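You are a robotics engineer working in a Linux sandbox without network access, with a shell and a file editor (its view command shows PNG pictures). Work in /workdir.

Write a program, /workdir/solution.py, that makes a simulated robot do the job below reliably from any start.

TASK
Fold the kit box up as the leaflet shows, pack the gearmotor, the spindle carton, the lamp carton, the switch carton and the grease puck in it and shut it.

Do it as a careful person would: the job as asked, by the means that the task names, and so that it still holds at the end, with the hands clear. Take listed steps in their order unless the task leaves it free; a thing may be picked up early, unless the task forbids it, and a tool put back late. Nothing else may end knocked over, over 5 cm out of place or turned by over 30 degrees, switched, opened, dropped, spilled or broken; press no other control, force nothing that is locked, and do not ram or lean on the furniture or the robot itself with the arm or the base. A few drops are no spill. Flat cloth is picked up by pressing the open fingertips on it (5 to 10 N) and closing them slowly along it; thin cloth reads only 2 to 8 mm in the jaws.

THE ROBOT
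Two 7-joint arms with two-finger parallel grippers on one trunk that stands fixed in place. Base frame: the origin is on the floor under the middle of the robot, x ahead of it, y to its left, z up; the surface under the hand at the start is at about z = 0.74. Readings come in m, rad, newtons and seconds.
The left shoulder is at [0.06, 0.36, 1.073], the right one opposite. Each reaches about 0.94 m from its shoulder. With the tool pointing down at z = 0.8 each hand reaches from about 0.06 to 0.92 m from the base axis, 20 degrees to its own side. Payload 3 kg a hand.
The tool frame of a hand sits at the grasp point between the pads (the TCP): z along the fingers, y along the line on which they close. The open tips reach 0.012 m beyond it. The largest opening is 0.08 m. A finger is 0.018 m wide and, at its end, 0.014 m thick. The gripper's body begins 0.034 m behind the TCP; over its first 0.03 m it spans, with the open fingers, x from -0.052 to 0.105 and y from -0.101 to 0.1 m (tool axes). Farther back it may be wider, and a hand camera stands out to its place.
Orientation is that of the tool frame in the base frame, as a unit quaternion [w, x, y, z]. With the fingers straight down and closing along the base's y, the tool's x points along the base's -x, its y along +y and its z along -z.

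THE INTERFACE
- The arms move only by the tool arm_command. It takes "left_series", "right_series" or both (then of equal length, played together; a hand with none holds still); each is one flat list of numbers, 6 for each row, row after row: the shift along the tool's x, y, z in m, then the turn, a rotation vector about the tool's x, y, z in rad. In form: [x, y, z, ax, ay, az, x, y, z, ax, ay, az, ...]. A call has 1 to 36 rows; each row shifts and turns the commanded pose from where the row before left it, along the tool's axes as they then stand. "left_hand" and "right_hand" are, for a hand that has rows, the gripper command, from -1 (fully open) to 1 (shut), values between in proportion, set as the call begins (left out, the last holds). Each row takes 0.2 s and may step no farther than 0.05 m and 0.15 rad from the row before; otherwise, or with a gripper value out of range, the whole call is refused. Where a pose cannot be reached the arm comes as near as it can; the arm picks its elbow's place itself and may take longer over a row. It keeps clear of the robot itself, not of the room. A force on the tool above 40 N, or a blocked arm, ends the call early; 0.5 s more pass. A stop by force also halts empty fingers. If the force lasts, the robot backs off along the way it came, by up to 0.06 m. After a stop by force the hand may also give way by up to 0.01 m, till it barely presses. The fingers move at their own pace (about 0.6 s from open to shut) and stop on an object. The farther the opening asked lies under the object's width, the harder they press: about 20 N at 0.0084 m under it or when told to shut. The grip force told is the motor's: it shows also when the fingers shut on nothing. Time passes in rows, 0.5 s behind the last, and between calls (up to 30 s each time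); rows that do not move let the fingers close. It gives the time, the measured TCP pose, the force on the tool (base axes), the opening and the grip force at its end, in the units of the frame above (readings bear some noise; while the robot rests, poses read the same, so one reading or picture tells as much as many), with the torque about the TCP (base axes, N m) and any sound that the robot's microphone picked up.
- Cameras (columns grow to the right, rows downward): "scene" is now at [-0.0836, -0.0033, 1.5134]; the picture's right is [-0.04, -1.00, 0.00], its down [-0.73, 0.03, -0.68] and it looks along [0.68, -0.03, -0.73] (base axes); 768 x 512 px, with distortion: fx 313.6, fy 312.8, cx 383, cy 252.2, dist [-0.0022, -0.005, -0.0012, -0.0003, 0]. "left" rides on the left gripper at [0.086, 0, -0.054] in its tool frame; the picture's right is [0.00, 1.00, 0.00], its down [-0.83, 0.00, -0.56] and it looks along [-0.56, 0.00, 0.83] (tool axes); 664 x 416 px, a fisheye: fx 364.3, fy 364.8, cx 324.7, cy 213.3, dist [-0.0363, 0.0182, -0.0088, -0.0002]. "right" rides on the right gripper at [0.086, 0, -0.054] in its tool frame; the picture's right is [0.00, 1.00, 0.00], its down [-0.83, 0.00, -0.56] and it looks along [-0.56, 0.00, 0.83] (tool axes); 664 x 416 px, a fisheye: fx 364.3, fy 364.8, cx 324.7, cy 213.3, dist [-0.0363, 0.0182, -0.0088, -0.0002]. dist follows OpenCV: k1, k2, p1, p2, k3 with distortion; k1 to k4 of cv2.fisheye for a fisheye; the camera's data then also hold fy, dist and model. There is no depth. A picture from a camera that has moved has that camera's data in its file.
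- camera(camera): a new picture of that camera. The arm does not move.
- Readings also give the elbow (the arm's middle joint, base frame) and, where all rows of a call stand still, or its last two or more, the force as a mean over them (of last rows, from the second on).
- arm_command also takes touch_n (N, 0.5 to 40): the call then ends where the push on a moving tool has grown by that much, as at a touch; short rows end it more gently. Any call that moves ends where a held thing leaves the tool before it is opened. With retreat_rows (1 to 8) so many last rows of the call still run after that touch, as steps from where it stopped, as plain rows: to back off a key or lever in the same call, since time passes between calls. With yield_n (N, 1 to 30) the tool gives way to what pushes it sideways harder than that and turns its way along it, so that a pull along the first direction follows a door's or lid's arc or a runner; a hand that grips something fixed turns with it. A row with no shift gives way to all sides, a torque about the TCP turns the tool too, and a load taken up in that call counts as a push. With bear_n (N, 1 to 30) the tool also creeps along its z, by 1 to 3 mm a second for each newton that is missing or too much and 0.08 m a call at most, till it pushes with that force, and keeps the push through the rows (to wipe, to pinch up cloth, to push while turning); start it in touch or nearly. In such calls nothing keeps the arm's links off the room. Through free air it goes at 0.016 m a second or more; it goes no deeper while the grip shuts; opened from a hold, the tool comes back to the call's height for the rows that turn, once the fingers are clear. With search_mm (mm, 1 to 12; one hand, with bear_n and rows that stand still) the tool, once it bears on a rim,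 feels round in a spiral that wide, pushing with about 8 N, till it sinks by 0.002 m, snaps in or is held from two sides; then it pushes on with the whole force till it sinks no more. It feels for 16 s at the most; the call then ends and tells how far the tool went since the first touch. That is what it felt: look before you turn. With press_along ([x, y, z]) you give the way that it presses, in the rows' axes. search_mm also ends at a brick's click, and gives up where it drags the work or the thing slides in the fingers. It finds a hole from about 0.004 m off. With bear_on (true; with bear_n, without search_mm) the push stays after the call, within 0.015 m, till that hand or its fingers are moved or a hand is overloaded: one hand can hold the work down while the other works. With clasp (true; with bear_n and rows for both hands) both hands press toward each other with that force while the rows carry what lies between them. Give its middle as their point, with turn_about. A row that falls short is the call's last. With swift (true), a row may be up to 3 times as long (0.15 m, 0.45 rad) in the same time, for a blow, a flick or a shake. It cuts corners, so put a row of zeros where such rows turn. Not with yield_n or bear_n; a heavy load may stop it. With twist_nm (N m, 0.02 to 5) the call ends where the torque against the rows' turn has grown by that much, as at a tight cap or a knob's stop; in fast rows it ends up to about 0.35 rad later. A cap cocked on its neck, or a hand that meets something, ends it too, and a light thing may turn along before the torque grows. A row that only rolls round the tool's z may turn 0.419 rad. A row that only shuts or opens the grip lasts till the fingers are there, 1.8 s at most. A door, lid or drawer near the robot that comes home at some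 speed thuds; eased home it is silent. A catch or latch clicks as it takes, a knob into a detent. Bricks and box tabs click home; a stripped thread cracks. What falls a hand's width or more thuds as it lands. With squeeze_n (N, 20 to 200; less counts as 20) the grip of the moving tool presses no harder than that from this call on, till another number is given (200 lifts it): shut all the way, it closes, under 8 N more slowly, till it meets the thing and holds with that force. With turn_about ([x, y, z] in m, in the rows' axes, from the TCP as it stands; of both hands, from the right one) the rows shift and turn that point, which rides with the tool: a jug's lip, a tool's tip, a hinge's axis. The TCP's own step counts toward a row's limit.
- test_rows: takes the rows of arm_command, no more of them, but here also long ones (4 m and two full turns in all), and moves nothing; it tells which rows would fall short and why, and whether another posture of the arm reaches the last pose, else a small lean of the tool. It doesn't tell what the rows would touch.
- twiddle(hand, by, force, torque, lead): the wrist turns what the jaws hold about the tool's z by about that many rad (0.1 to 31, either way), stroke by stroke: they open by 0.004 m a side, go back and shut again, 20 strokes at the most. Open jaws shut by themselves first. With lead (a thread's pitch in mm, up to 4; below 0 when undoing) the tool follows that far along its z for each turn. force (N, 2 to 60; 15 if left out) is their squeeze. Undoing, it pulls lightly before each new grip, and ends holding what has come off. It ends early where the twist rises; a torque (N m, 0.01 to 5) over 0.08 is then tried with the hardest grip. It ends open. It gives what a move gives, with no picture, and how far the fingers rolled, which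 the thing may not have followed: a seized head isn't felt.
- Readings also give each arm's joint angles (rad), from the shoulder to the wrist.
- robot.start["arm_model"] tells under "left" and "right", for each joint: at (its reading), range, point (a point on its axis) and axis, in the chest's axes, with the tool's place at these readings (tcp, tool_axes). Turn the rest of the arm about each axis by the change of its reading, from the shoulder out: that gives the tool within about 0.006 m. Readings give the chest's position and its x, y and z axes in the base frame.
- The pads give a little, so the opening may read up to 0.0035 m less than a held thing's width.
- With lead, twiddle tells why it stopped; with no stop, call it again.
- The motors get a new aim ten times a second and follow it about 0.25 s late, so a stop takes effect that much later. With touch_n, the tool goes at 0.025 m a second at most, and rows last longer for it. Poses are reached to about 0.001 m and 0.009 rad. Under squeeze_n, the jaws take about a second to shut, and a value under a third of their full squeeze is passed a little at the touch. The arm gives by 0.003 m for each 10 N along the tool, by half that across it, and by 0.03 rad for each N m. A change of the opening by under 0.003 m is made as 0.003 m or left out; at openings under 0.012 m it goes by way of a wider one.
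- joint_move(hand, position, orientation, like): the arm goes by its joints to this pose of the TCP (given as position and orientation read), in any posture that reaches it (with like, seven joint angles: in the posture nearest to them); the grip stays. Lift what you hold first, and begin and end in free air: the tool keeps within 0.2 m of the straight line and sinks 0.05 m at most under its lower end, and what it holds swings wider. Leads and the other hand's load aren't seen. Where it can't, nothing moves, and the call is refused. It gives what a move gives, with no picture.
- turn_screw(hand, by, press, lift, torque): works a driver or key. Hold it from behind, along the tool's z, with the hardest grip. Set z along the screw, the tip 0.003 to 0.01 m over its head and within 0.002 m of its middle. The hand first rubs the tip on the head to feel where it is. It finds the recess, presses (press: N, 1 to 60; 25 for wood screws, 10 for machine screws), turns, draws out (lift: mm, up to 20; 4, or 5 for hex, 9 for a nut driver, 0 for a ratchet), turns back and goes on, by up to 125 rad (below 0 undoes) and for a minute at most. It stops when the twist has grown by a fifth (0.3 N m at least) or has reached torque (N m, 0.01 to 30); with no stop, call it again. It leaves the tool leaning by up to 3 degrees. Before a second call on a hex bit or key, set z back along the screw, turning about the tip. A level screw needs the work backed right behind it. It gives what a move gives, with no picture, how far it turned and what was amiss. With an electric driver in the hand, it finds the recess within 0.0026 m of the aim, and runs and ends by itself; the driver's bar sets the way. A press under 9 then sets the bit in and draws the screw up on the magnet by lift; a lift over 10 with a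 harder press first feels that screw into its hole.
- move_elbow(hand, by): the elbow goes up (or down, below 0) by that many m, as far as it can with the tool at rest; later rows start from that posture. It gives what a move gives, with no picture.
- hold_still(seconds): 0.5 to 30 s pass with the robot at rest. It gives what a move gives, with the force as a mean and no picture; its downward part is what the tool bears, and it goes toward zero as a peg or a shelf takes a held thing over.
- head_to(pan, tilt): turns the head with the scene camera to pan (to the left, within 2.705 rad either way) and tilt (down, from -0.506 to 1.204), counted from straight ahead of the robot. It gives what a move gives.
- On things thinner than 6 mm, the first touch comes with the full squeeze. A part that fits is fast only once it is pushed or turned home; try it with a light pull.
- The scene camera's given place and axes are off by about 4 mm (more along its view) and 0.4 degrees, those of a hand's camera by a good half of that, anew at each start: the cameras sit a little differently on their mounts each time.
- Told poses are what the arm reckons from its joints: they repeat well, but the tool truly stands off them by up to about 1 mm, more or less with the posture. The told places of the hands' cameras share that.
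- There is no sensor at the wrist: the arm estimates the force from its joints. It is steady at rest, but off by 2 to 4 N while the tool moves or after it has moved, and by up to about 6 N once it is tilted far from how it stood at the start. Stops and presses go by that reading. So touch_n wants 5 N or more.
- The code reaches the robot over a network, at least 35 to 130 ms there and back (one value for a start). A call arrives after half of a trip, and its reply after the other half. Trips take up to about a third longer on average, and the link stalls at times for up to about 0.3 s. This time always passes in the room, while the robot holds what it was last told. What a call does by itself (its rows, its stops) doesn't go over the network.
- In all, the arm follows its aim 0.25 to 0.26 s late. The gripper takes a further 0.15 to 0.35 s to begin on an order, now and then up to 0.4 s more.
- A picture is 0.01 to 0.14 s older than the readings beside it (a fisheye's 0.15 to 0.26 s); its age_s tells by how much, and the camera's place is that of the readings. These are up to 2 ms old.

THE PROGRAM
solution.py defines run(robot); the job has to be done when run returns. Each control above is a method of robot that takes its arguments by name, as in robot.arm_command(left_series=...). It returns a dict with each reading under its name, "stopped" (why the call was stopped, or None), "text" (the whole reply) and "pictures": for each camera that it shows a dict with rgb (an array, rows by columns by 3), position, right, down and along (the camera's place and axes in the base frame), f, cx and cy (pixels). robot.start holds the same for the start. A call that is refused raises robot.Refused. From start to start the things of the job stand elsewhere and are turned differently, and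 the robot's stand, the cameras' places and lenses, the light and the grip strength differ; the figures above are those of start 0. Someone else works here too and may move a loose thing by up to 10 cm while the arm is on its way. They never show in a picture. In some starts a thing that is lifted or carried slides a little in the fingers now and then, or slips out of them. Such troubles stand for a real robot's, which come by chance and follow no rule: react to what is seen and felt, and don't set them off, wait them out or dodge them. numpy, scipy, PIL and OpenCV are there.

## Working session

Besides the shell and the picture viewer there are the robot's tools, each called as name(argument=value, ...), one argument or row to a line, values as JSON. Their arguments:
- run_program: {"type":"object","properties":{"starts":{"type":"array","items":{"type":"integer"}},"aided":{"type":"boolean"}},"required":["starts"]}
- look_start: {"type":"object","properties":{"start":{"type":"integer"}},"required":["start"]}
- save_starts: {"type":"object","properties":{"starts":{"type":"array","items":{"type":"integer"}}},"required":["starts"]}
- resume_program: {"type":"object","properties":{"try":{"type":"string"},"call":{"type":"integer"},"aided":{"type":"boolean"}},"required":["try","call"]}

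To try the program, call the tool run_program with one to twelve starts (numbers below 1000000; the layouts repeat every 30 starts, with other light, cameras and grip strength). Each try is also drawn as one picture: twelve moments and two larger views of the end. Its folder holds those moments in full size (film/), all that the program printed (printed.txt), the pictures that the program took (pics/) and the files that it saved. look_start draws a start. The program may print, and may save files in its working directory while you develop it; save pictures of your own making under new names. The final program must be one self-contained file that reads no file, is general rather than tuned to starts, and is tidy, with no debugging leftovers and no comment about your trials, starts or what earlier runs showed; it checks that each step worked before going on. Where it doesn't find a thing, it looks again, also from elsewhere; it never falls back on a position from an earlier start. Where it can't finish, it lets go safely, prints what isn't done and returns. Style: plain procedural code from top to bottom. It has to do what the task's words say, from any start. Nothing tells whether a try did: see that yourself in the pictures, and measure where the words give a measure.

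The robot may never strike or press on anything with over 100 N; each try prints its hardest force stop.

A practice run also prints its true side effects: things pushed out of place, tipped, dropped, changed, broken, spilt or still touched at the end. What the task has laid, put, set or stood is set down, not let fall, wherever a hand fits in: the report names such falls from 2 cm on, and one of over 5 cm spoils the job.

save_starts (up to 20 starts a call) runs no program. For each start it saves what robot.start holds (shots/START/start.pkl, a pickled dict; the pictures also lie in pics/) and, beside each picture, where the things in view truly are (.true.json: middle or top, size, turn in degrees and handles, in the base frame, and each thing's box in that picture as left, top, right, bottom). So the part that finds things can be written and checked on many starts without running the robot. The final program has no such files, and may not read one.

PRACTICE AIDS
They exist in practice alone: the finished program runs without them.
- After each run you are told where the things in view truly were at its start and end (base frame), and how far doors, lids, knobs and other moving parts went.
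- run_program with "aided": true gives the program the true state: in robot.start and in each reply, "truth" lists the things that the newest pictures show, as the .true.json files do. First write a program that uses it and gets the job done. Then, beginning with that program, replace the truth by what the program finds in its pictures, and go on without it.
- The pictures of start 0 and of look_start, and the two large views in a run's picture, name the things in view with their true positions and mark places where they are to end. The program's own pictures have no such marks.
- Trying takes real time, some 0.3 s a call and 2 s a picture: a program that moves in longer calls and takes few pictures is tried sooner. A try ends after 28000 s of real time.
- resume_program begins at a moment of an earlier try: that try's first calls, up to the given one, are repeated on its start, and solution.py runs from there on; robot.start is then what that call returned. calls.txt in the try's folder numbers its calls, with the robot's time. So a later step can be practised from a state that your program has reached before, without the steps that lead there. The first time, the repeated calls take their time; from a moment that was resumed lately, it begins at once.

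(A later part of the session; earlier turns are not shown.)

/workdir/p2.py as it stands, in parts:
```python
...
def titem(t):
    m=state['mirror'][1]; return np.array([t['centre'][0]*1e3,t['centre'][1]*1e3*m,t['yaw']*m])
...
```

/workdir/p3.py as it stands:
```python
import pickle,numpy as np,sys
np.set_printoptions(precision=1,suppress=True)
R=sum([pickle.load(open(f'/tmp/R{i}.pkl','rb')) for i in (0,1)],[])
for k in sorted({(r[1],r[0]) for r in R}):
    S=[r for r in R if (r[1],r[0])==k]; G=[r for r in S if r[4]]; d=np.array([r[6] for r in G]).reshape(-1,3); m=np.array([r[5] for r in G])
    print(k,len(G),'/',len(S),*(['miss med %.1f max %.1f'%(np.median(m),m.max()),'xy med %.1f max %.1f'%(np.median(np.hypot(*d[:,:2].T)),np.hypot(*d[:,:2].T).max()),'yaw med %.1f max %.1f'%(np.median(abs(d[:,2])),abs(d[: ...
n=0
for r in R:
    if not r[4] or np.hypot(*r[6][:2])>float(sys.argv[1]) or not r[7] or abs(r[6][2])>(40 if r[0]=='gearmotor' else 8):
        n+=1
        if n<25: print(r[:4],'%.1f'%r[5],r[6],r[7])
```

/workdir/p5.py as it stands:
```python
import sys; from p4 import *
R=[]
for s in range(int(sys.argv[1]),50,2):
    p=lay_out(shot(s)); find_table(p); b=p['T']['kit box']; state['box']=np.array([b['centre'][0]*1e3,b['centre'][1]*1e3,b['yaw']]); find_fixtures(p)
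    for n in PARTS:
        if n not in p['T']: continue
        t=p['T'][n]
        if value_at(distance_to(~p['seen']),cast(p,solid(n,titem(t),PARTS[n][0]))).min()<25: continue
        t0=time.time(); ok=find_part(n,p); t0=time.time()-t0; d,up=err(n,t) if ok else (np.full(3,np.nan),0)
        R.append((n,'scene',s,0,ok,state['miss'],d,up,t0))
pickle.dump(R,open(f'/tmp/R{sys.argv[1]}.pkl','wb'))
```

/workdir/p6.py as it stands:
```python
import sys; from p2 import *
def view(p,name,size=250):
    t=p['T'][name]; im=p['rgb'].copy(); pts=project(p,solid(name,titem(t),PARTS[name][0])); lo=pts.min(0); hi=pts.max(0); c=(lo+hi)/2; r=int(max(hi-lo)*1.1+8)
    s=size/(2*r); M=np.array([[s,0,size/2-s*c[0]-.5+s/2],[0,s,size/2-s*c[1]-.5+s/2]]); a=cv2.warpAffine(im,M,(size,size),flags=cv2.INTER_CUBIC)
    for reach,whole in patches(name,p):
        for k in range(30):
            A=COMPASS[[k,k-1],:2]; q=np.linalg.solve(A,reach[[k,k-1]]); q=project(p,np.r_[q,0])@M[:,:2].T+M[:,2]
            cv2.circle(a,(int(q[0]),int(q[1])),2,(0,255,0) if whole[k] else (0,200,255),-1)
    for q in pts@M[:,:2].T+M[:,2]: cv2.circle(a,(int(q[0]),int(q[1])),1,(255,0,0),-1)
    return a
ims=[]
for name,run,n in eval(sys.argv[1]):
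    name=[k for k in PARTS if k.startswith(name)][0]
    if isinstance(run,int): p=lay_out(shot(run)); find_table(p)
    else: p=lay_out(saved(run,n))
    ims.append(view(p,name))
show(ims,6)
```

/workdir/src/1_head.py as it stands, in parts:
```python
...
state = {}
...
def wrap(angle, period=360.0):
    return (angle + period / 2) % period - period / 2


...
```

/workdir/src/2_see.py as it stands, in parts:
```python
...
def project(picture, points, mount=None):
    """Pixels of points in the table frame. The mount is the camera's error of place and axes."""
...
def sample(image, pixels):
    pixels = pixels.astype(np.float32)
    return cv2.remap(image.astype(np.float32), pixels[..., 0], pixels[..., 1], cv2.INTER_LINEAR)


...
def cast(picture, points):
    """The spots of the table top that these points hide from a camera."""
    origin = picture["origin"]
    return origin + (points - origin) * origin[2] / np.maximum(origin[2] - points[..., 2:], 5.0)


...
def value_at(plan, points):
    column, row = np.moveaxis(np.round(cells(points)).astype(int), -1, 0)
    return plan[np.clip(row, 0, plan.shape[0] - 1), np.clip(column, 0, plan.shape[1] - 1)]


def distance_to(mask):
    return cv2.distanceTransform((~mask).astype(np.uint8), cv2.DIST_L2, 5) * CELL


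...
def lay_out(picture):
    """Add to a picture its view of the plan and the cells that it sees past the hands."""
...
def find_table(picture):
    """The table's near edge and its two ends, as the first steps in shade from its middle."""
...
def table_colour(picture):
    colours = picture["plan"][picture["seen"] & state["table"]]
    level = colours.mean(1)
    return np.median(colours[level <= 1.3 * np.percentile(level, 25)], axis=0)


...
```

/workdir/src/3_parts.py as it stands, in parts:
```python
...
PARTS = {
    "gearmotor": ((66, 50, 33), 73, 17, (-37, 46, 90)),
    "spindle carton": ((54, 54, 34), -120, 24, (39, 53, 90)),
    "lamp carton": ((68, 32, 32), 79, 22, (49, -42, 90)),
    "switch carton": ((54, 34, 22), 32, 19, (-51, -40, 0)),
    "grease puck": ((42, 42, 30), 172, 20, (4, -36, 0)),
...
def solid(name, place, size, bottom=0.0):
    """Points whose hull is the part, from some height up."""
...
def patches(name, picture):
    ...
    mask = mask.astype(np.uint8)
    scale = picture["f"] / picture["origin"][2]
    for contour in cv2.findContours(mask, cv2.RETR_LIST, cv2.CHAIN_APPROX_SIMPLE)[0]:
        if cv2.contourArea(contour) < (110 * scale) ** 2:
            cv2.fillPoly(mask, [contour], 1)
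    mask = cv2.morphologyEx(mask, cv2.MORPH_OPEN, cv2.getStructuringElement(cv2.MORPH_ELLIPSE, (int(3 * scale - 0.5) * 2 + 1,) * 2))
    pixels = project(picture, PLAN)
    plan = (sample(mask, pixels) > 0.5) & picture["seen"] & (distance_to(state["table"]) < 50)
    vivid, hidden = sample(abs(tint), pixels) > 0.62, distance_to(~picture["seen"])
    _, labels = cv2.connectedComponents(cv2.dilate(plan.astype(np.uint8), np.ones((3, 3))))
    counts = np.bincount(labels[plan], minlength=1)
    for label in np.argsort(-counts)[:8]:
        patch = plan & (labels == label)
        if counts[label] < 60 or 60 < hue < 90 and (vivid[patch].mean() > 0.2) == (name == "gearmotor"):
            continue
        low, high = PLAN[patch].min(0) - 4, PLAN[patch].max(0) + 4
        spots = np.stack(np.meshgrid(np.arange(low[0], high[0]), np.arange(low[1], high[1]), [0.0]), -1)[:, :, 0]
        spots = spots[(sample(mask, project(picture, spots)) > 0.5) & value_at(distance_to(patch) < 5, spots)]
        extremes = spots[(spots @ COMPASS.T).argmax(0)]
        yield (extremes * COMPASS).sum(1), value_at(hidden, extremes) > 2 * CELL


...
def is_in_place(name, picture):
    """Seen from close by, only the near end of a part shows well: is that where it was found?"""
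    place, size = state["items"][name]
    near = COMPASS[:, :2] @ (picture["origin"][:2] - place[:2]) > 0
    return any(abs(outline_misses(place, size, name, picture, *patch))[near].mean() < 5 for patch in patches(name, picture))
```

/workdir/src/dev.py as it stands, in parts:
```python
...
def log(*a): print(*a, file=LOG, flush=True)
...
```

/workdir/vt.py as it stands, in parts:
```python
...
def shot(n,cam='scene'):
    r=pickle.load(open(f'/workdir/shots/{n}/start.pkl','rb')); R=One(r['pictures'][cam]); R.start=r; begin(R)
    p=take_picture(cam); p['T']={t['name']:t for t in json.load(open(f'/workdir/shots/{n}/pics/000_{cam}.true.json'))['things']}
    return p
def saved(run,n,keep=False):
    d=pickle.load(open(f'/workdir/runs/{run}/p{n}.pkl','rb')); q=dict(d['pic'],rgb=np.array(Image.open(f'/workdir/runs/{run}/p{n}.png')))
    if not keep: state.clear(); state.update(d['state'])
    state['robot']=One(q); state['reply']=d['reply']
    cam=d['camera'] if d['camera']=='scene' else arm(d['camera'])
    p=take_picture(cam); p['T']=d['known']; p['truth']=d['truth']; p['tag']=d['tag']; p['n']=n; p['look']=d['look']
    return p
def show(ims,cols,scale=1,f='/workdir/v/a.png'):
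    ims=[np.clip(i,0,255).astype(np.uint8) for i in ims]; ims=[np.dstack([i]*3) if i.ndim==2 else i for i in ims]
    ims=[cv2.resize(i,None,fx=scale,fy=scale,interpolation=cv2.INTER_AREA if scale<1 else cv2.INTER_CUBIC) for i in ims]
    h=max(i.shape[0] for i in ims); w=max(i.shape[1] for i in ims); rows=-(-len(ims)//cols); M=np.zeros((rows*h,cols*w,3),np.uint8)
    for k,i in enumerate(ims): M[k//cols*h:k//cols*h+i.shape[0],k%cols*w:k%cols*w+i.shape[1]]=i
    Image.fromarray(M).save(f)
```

View /workdir/v/a.png

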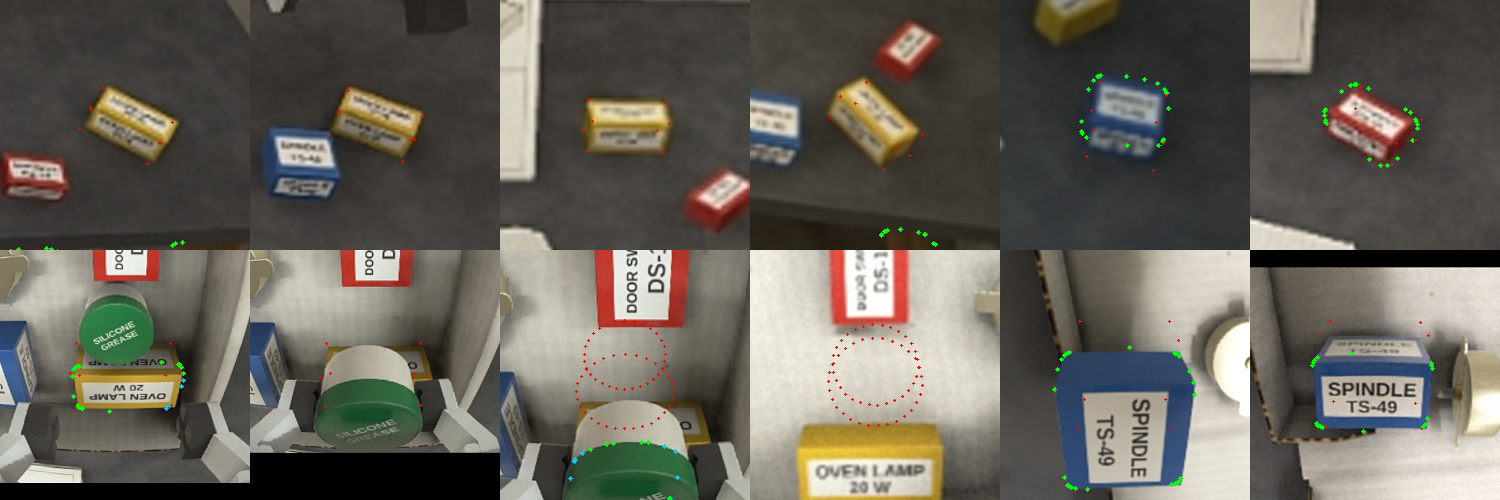

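```bash
cd /workdir && cat > p7.py <<'E'
import sys; from p2 import *
def stats(p,name):
    t=p['T'][name]; pl=titem(t); pts=solid(name,pl,PARTS[name][0])
    if value_at(distance_to(~p['seen']),cast(p,pts)).min()<12 or t['centre'][2]*1e3-740>25: return
    shade = np.log((cv2.GaussianBlur(p["rgb"].astype(np.float32), (0, 0), 0.7) + 6) / (table_colour(p) + 6)); red, green, blue = np.moveaxis(shade, -1, 0); tint=(red - green) + 1j * ((red + green) / 2 - blue)
    m=np.zeros(tint.shape,np.uint8); cv2.fillPoly(m,[cv2.convexHull(project(p,pts).astype(np.float32)).round().astype(np.int32)],1); v=tint[m>0]
    if len(v)<50: return
    ok=(abs(wrap(np.degrees(np.angle(v))-76))<24)&(abs(v)>0.13)
    return ok.mean(),np.percentile(abs(v[ok]),85) if ok.any() else 0,np.median(shade.mean(2)[m>0]),np.degrees(np.angle(v[ok].mean()))
S={}
def add(p,key):
    for n in ('gearmotor','lamp carton'):
        if n in [t['name'] for t in p.get('truth') or p['T'].values()]:
            r=stats(p,n)
            if r: S.setdefault((n,p['camera']=='scene'),[]).append((*r,key))
for s in range(50):
    p=lay_out(shot(s)); find_table(p); tb=state['table']; add(p,(s,'scene'))
    for c in HANDS:
        p=lay_out(shot(s,c)); state['table']=tb; add(p,(s,c))
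for l in L:
    if l[0] not in('059_start5','059_start14'): add(lay_out(saved(l[0],l[1])),l[:2])
for k,v in S.items():
    a=np.array([x[:4] for x in v]); print(k,len(v)); print(np.percentile(a,[0,5,50,95,100],axis=0).T)
    print([(x[4],round(x[0],2)) for x in sorted(v)[:6]])
E
python3 p7.py | sed 's/np.float64//g'
```

```text
('gearmotor', True) 59
[[ 0.55  0.61  0.76  0.81  0.83]
 [ 0.25  0.25  0.27  0.3   0.31]
 [-0.15  0.01  0.26  0.36  0.38]
 [71.86 72.91 74.57 76.47 77.07]]
[((5, 'scene'), (0.55)), ((28, 'scene'), (0.57)), ((37, 'scene'), (0.61)), ((32, 'scene'), (0.61)), ((10, 'scene'), (0.62)), ((29, 'scene'), (0.64))]
('lamp carton', True) 53
[[ 0.65  0.74  0.84  0.94  1.  ]
 [ 0.59  0.65  1.06  1.33  1.36]
 [-0.12 -0.01  0.38  0.62  0.66]
 [75.55 76.61 78.72 80.07 80.71]]
[((29, 'scene'), (0.65)), ((12, 'scene'), (0.71)), ((42, 'scene'), (0.73)), ((8, 'scene'), (0.75)), ((46, 'scene'), (0.77)), ((27, 'scene'), (0.77))]
('gearmotor', False) 65
[[ 0.22  0.6   0.83  0.91  1.  ]
 [ 0.18  0.21  0.25  0.29  0.42]
 [ 0.07  0.13  0.32  0.71  1.19]
 [61.17 72.92 75.03 77.89 79.65]]
[(('059_start1', 360), (0.22)), (('059_start16', 297), (0.23)), (('056_start1', 267), (0.51)), ((44, 'left'), (0.58)), ((8, 'left'), (0.69)), (('059_start16', 334), (0.71))]
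('lamp carton', False) 52
[[ 0.52  0.54  0.66  0.79  0.82]
 [ 0.97  1.06  1.27  1.42  1.44]
 [ 0.03  0.21  0.49  0.64  0.69]
 [78.68 78.89 80.19 81.99 82.92]]
[(('059_start16', 49), (0.52)), (('055_start16', 38), (0.54)), (('056_start16', 49), (0.54)), (('056_start16', 38), (0.55)), (('059_start16', 38), (0.55)), (('059_start16', 299), (0.57))]
```

```bash
cd /workdir && python3 - <<'E'
s=open('src/3_parts.py').read()
s=s.replace("vivid, hidden = sample(abs(tint), pixels) > 0.62,","vivid, hidden = sample(abs(tint), pixels) > 0.48,").replace("(vivid[patch].mean() > 0.2)","(vivid[patch].mean() > 0.12)")
open('src/3_parts.py','w').write(s)
E
(python3 p5.py 0 & python3 p5.py 1; wait); python3 p3.py 25; python3 p6.py "[('ge','059_start1',360),('ge','059_start16',297),('ge','056_start1',267),('ge','059_start16',334),('ge','059_start1',342),('ge','059_start16',281)]"; grep -E "^\[(35[5-9]|36[0-2])\]" runs/059_start1/log.txt | cut -c1-120
```

```text
('scene', 'gearmotor') 48 / 48 miss med 0.7 max 1.4 xy med 7.6 max 16.3 yaw med 4.0 max 10.3 t0.1
('scene', 'grease puck') 43 / 43 miss med 0.9 max 1.4 xy med 10.6 max 19.9 yaw med 0.0 max 0.0 t0.0
('scene', 'lamp carton') 41 / 42 miss med 2.7 max 3.8 xy med 7.4 max 18.8 yaw med 1.1 max 5.6 t0.3
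('scene', 'spindle carton') 43 / 43 miss med 1.2 max 3.7 xy med 7.0 max 18.4 yaw med 1.2 max 14.0 t0.1
('scene', 'switch carton') 38 / 38 miss med 2.0 max 3.3 xy med 7.5 max 17.8 yaw med 2.0 max 9.3 t0.1
('spindle carton', 'scene', 0, 0) 3.7 [ 4.8 -3.5  8.9] True
('spindle carton', 'scene', 28, 0) 3.6 [14.7 -0.9 14. ] True
('lamp carton', 'scene', 48, 0) 4.0 [nan nan nan] 0
('switch carton', 'scene', 1, 0) 1.9 [ 2.2  3.1 -9.3] True
('spindle carton', 'scene', 15, 0) 2.5 [ 8.4 15.7  9.1] True
[356] set_down:719  t=698 l:[37.2 53.  67.3] F[0 0 1] w53.4 g6 
[357] set_down:720  t=701 l:[37.9 52.9 27.2] F[ 0 -1  3] w53.4 g6 
[358] set_down:721  t=702 l:[37.7 53.  26. ] F[0 0 2] w62.3 
[359] set_down:722  t=703 l:[ 37.8  52.6 100.9] F[-1 -1  0] w62.3 
[361] pick_up:691  t=710 l:[110.4 671.1  96.5] F[0 0 1] w56.3 Traceback (most recent call last):
  File "/workdir/p6.py", line 15, in <module>
    else: p=lay_out(saved(run,n))
                    ~~~~~^^^^^^^
  File "/workdir/vt.py", line 14, in saved
    d=pickle.load(open(f'/workdir/runs/{run}/p{n}.pkl','rb')); q=dict(d['pic'],rgb=np.array(Image.open(f'/workdir/runs/{run}/p{n}.png')))
                  ~~~~^^^^^^^^^^^^^^^^^^^^^^^^^^^^^^^^^^^^^^
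FileNotFoundError: [Errno 2] No such file or directory: '/workdir/runs/059_start1/p342.pkl'
```

```bash
cd /workdir && python3 - <<'E'
from vt import *
show([saved(r,n)['rgb'] for r,n in (('059_start1',360),('059_start16',297),('056_start1',267),('059_start1',400))],2,1)
E
```

```text
(no output)
```

View /workdir/v/a.png

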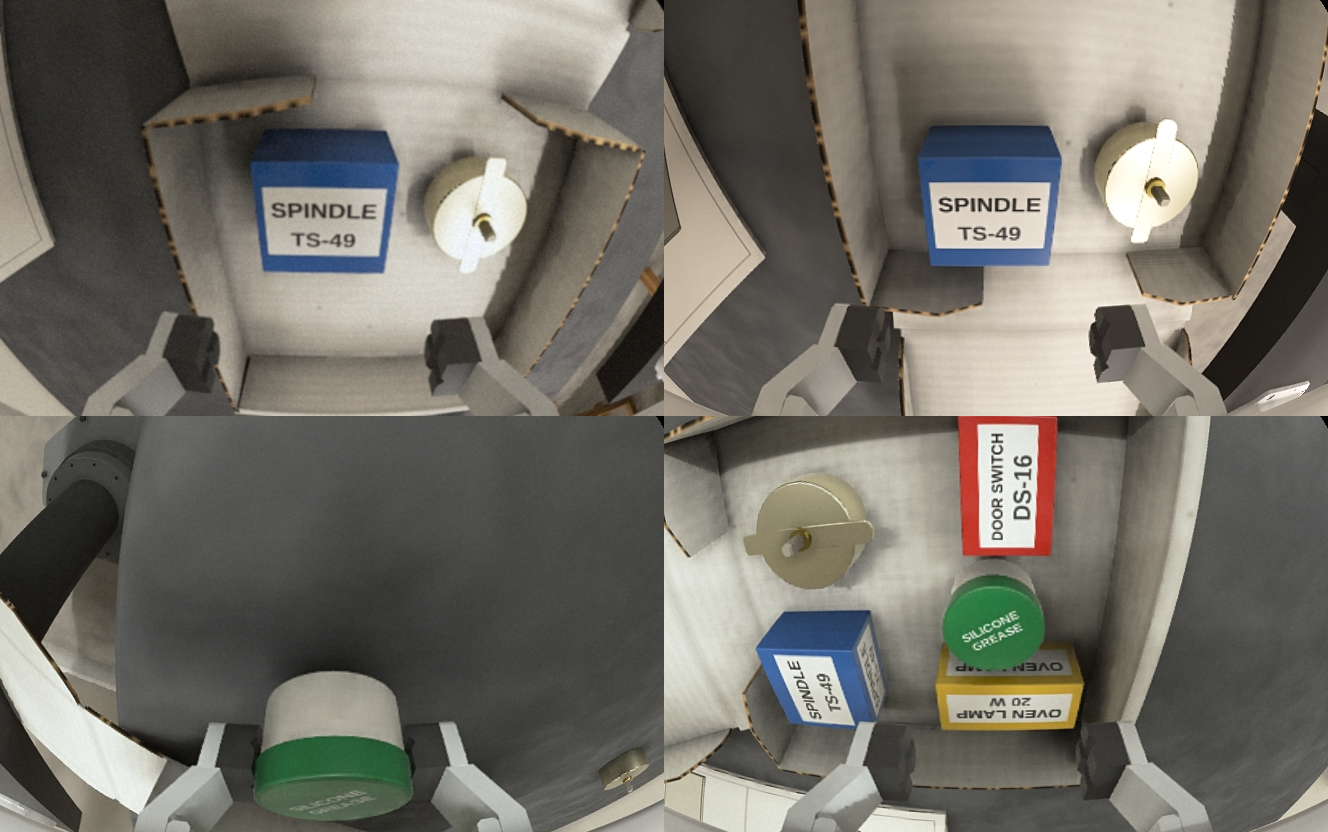

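```bash
cd /workdir
grep -h -o "heard[^|]*" runs/059_start{1,16,5,14}/log.txt | sort | uniq -c; grep -h "click" runs/059_start{1,16,5,14}/log.txt | cut -c1-150; sed -n 1,200p fake.py | head -120
```

```text
      4 heard: click, click
[207] lock_front_wall:1013  t=402 r:[  1.6 -96.5  17.6] F[ 3  1 12] w9.3 g20 heard: click, click
[182] lock_front_wall:1013  t=364 r:[  1.3 -96.5  20.3] F[0 0 0] w9.2 g27 STOP stopped in row 7 (right hand): the force on the tool passed its limit a
[141] lock_front_wall:1015  t=288 r:[ -0.5 -97.4  22.3] F[0 1 1] w30.0 heard: click, click
[185] lock_front_wall:1014  t=355 r:[  1.  -96.9  16.4] F[-2  0 14] w30.0 heard: click, click
"""dry robot: ideal tracking, reports clearances"""
import sys,json,pickle,os,numpy as np,importlib.util
from kin import *
H=('left','right')
class Refused(Exception): pass
class Fake:
    Refused=Refused
    def __init__(s,n,v=1):
        s.start=pickle.load(open(f'/workdir/shots/{n}/start.pkl','rb')); s.v=v
        s.truth=json.load(open(f'/workdir/shots/{n}/pics/000_scene.true.json'))['things']
        s.start['truth']=s.truth; s.t=0; s.n=0; s.Q=[]; s.low=[]; s.keep=False
        s.q={h:np.array(s.start[h+'_joint angles']) for h in H}; s.w={h:80. for h in H}
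        s.cmd={h:fk(h,s.q[h]) for h in H}; s.out=[]; s.tag=lambda:''
        s.start.update(s.reply())
    def reply(s,text=''):
        r={'stopped':None,'text':text,'time':s.t,'truth':s.truth}
        for h in H:
            p,R=fk(h,s.q[h]); x=Rot.from_matrix(R).as_quat()
            r.update({h+'_position':p,h+'_orientation':np.r_[x[3],x[:3]],h+'_ft_force':np.zeros(3),h+'_wrist_torque':np.zeros(3),h+'_width':s.w[h]/1000,h+'_gripper_force':0,h+'_joint angles':s.q[h].tolist()})
        return r
    def arm_command(s,left_series=None,right_series=None,left_hand=None,right_hand=None,swift=False,**k):
        ser={h:np.reshape(v,(-1,6)) for h,v in zip(H,(left_series,right_series)) if v is not None}
        for h,g in zip(H,(left_hand,right_hand)):
            if g is not None: assert h in ser and -1<=g<=1; s.w[h]=40*(1-g)
        n=len(next(iter(ser.values()))); assert 1<=n<=36; m=np.full(6,999.); err=0; f=3 if swift else 1
        for i in range(n):
            for h in ser:
                r=ser[h][i]; assert np.linalg.norm(r[:3])<=.05*f and np.linalg.norm(r[3:])<=.15*f,r
                p,R=s.cmd[h]; s.cmd[h]=p,R=(p+R@r[:3],R@Rot.from_rotvec(r[3:]).as_matrix())
                low=min((np.array([[x,y*(s.w[h]/2+13.5),12] for x in(-9,9) for y in(-1,1)])/1000@R.T+p)[:,2])
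                s.q[h],e=ik(h,s.q[h],p+[0,0,max(0,.74-low)],R); err=max(err,e)
            s.Q.append([s.q[h].copy() for h in H])
            if i%2==0 or i==n-1:
                body=[]
                for h in H:
                    p,R=fk(h,s.q[h]); X=np.vstack(handpts(s.w[h])[6:])/1000@R.T+p; body.append((X[:,2].min()-.74)*1000)
                    if s.keep and h in ser:
                        C,r=spheres(h,s.q[h]); D=np.array([[1,0,0],[0,0,-1],[.7,0,-.7],[0,.7,-.7],[0,-.7,-.7],[-.7,0,-.7],[.7,.7,0],[.7,-.7,0]])
                        X=np.vstack([np.vstack(handpts(s.w[h]))/1000@R.T+p,(C[:,None]+r[:,None,None]*D).reshape(-1,3)])*1000-[0,0,740]
                        s.low.append((s.tag(),X[X[:,2]<270].astype(np.float32)))
                lim=min(np.minimum(s.q[h]-LO,HI-s.q[h]).min() for h in H)
                m=np.minimum(m,np.r_[clear(s.q,s.w),min(body),lim*100,min(abs(s.q[h][5]) for h in H)*100])
        s.t+=n*.2+.6; s.n+=1
        bad=m[0]<20 or m[1]<12 or m[2]<10 or m[3]<6 or m[4]<8 or err>1e-3
        s.out.append((s.n,s.tag(),m,err,bad))
        if s.v==2 or (s.v and bad): print(s.n,s.tag(),'aa %d ha %d hh %d tab %d lim %d q6 %d'%tuple(m),'err %.0f'%(err*1e3),'BAD' if bad else '',*([np.round(s.q[h],1) for h in H] if m[4]<8 or err>1e-3 or s.v==2 else []))
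        return s.reply()
    def joint_move(s,hand,position,orientation,like):
        w,x,y,z=orientation; R=Rot.from_quat([x,y,z,w]).as_matrix(); p=np.array(position)
        q=s.q[hand]; d=np.array(like)-q; d*=min(1,0.55/(abs(d).max()+1e-9))
        s.q[hand],e=ik(hand,q+d,p,R); s.cmd[hand]=(p,R); s.n+=1; s.t+=1.5; return s.reply()
    def head_to(s,**k): s.n+=1; return s.reply()
    def camera(s,camera):
        s.n+=1; return {'pictures':{camera:s.start['pictures'][camera]},'truth':s.truth}
    def hold_still(s,seconds): s.t+=seconds; s.n+=1; return s.reply()
def load(f='/workdir/solution.py'):
    os.makedirs('/tmp/dry',exist_ok=True); os.chdir('/tmp/dry')
    sp=importlib.util.spec_from_file_location('sol',f); m=importlib.util.module_from_spec(sp); sp.loader.exec_module(m); m.D['dry']=True
    return m
```

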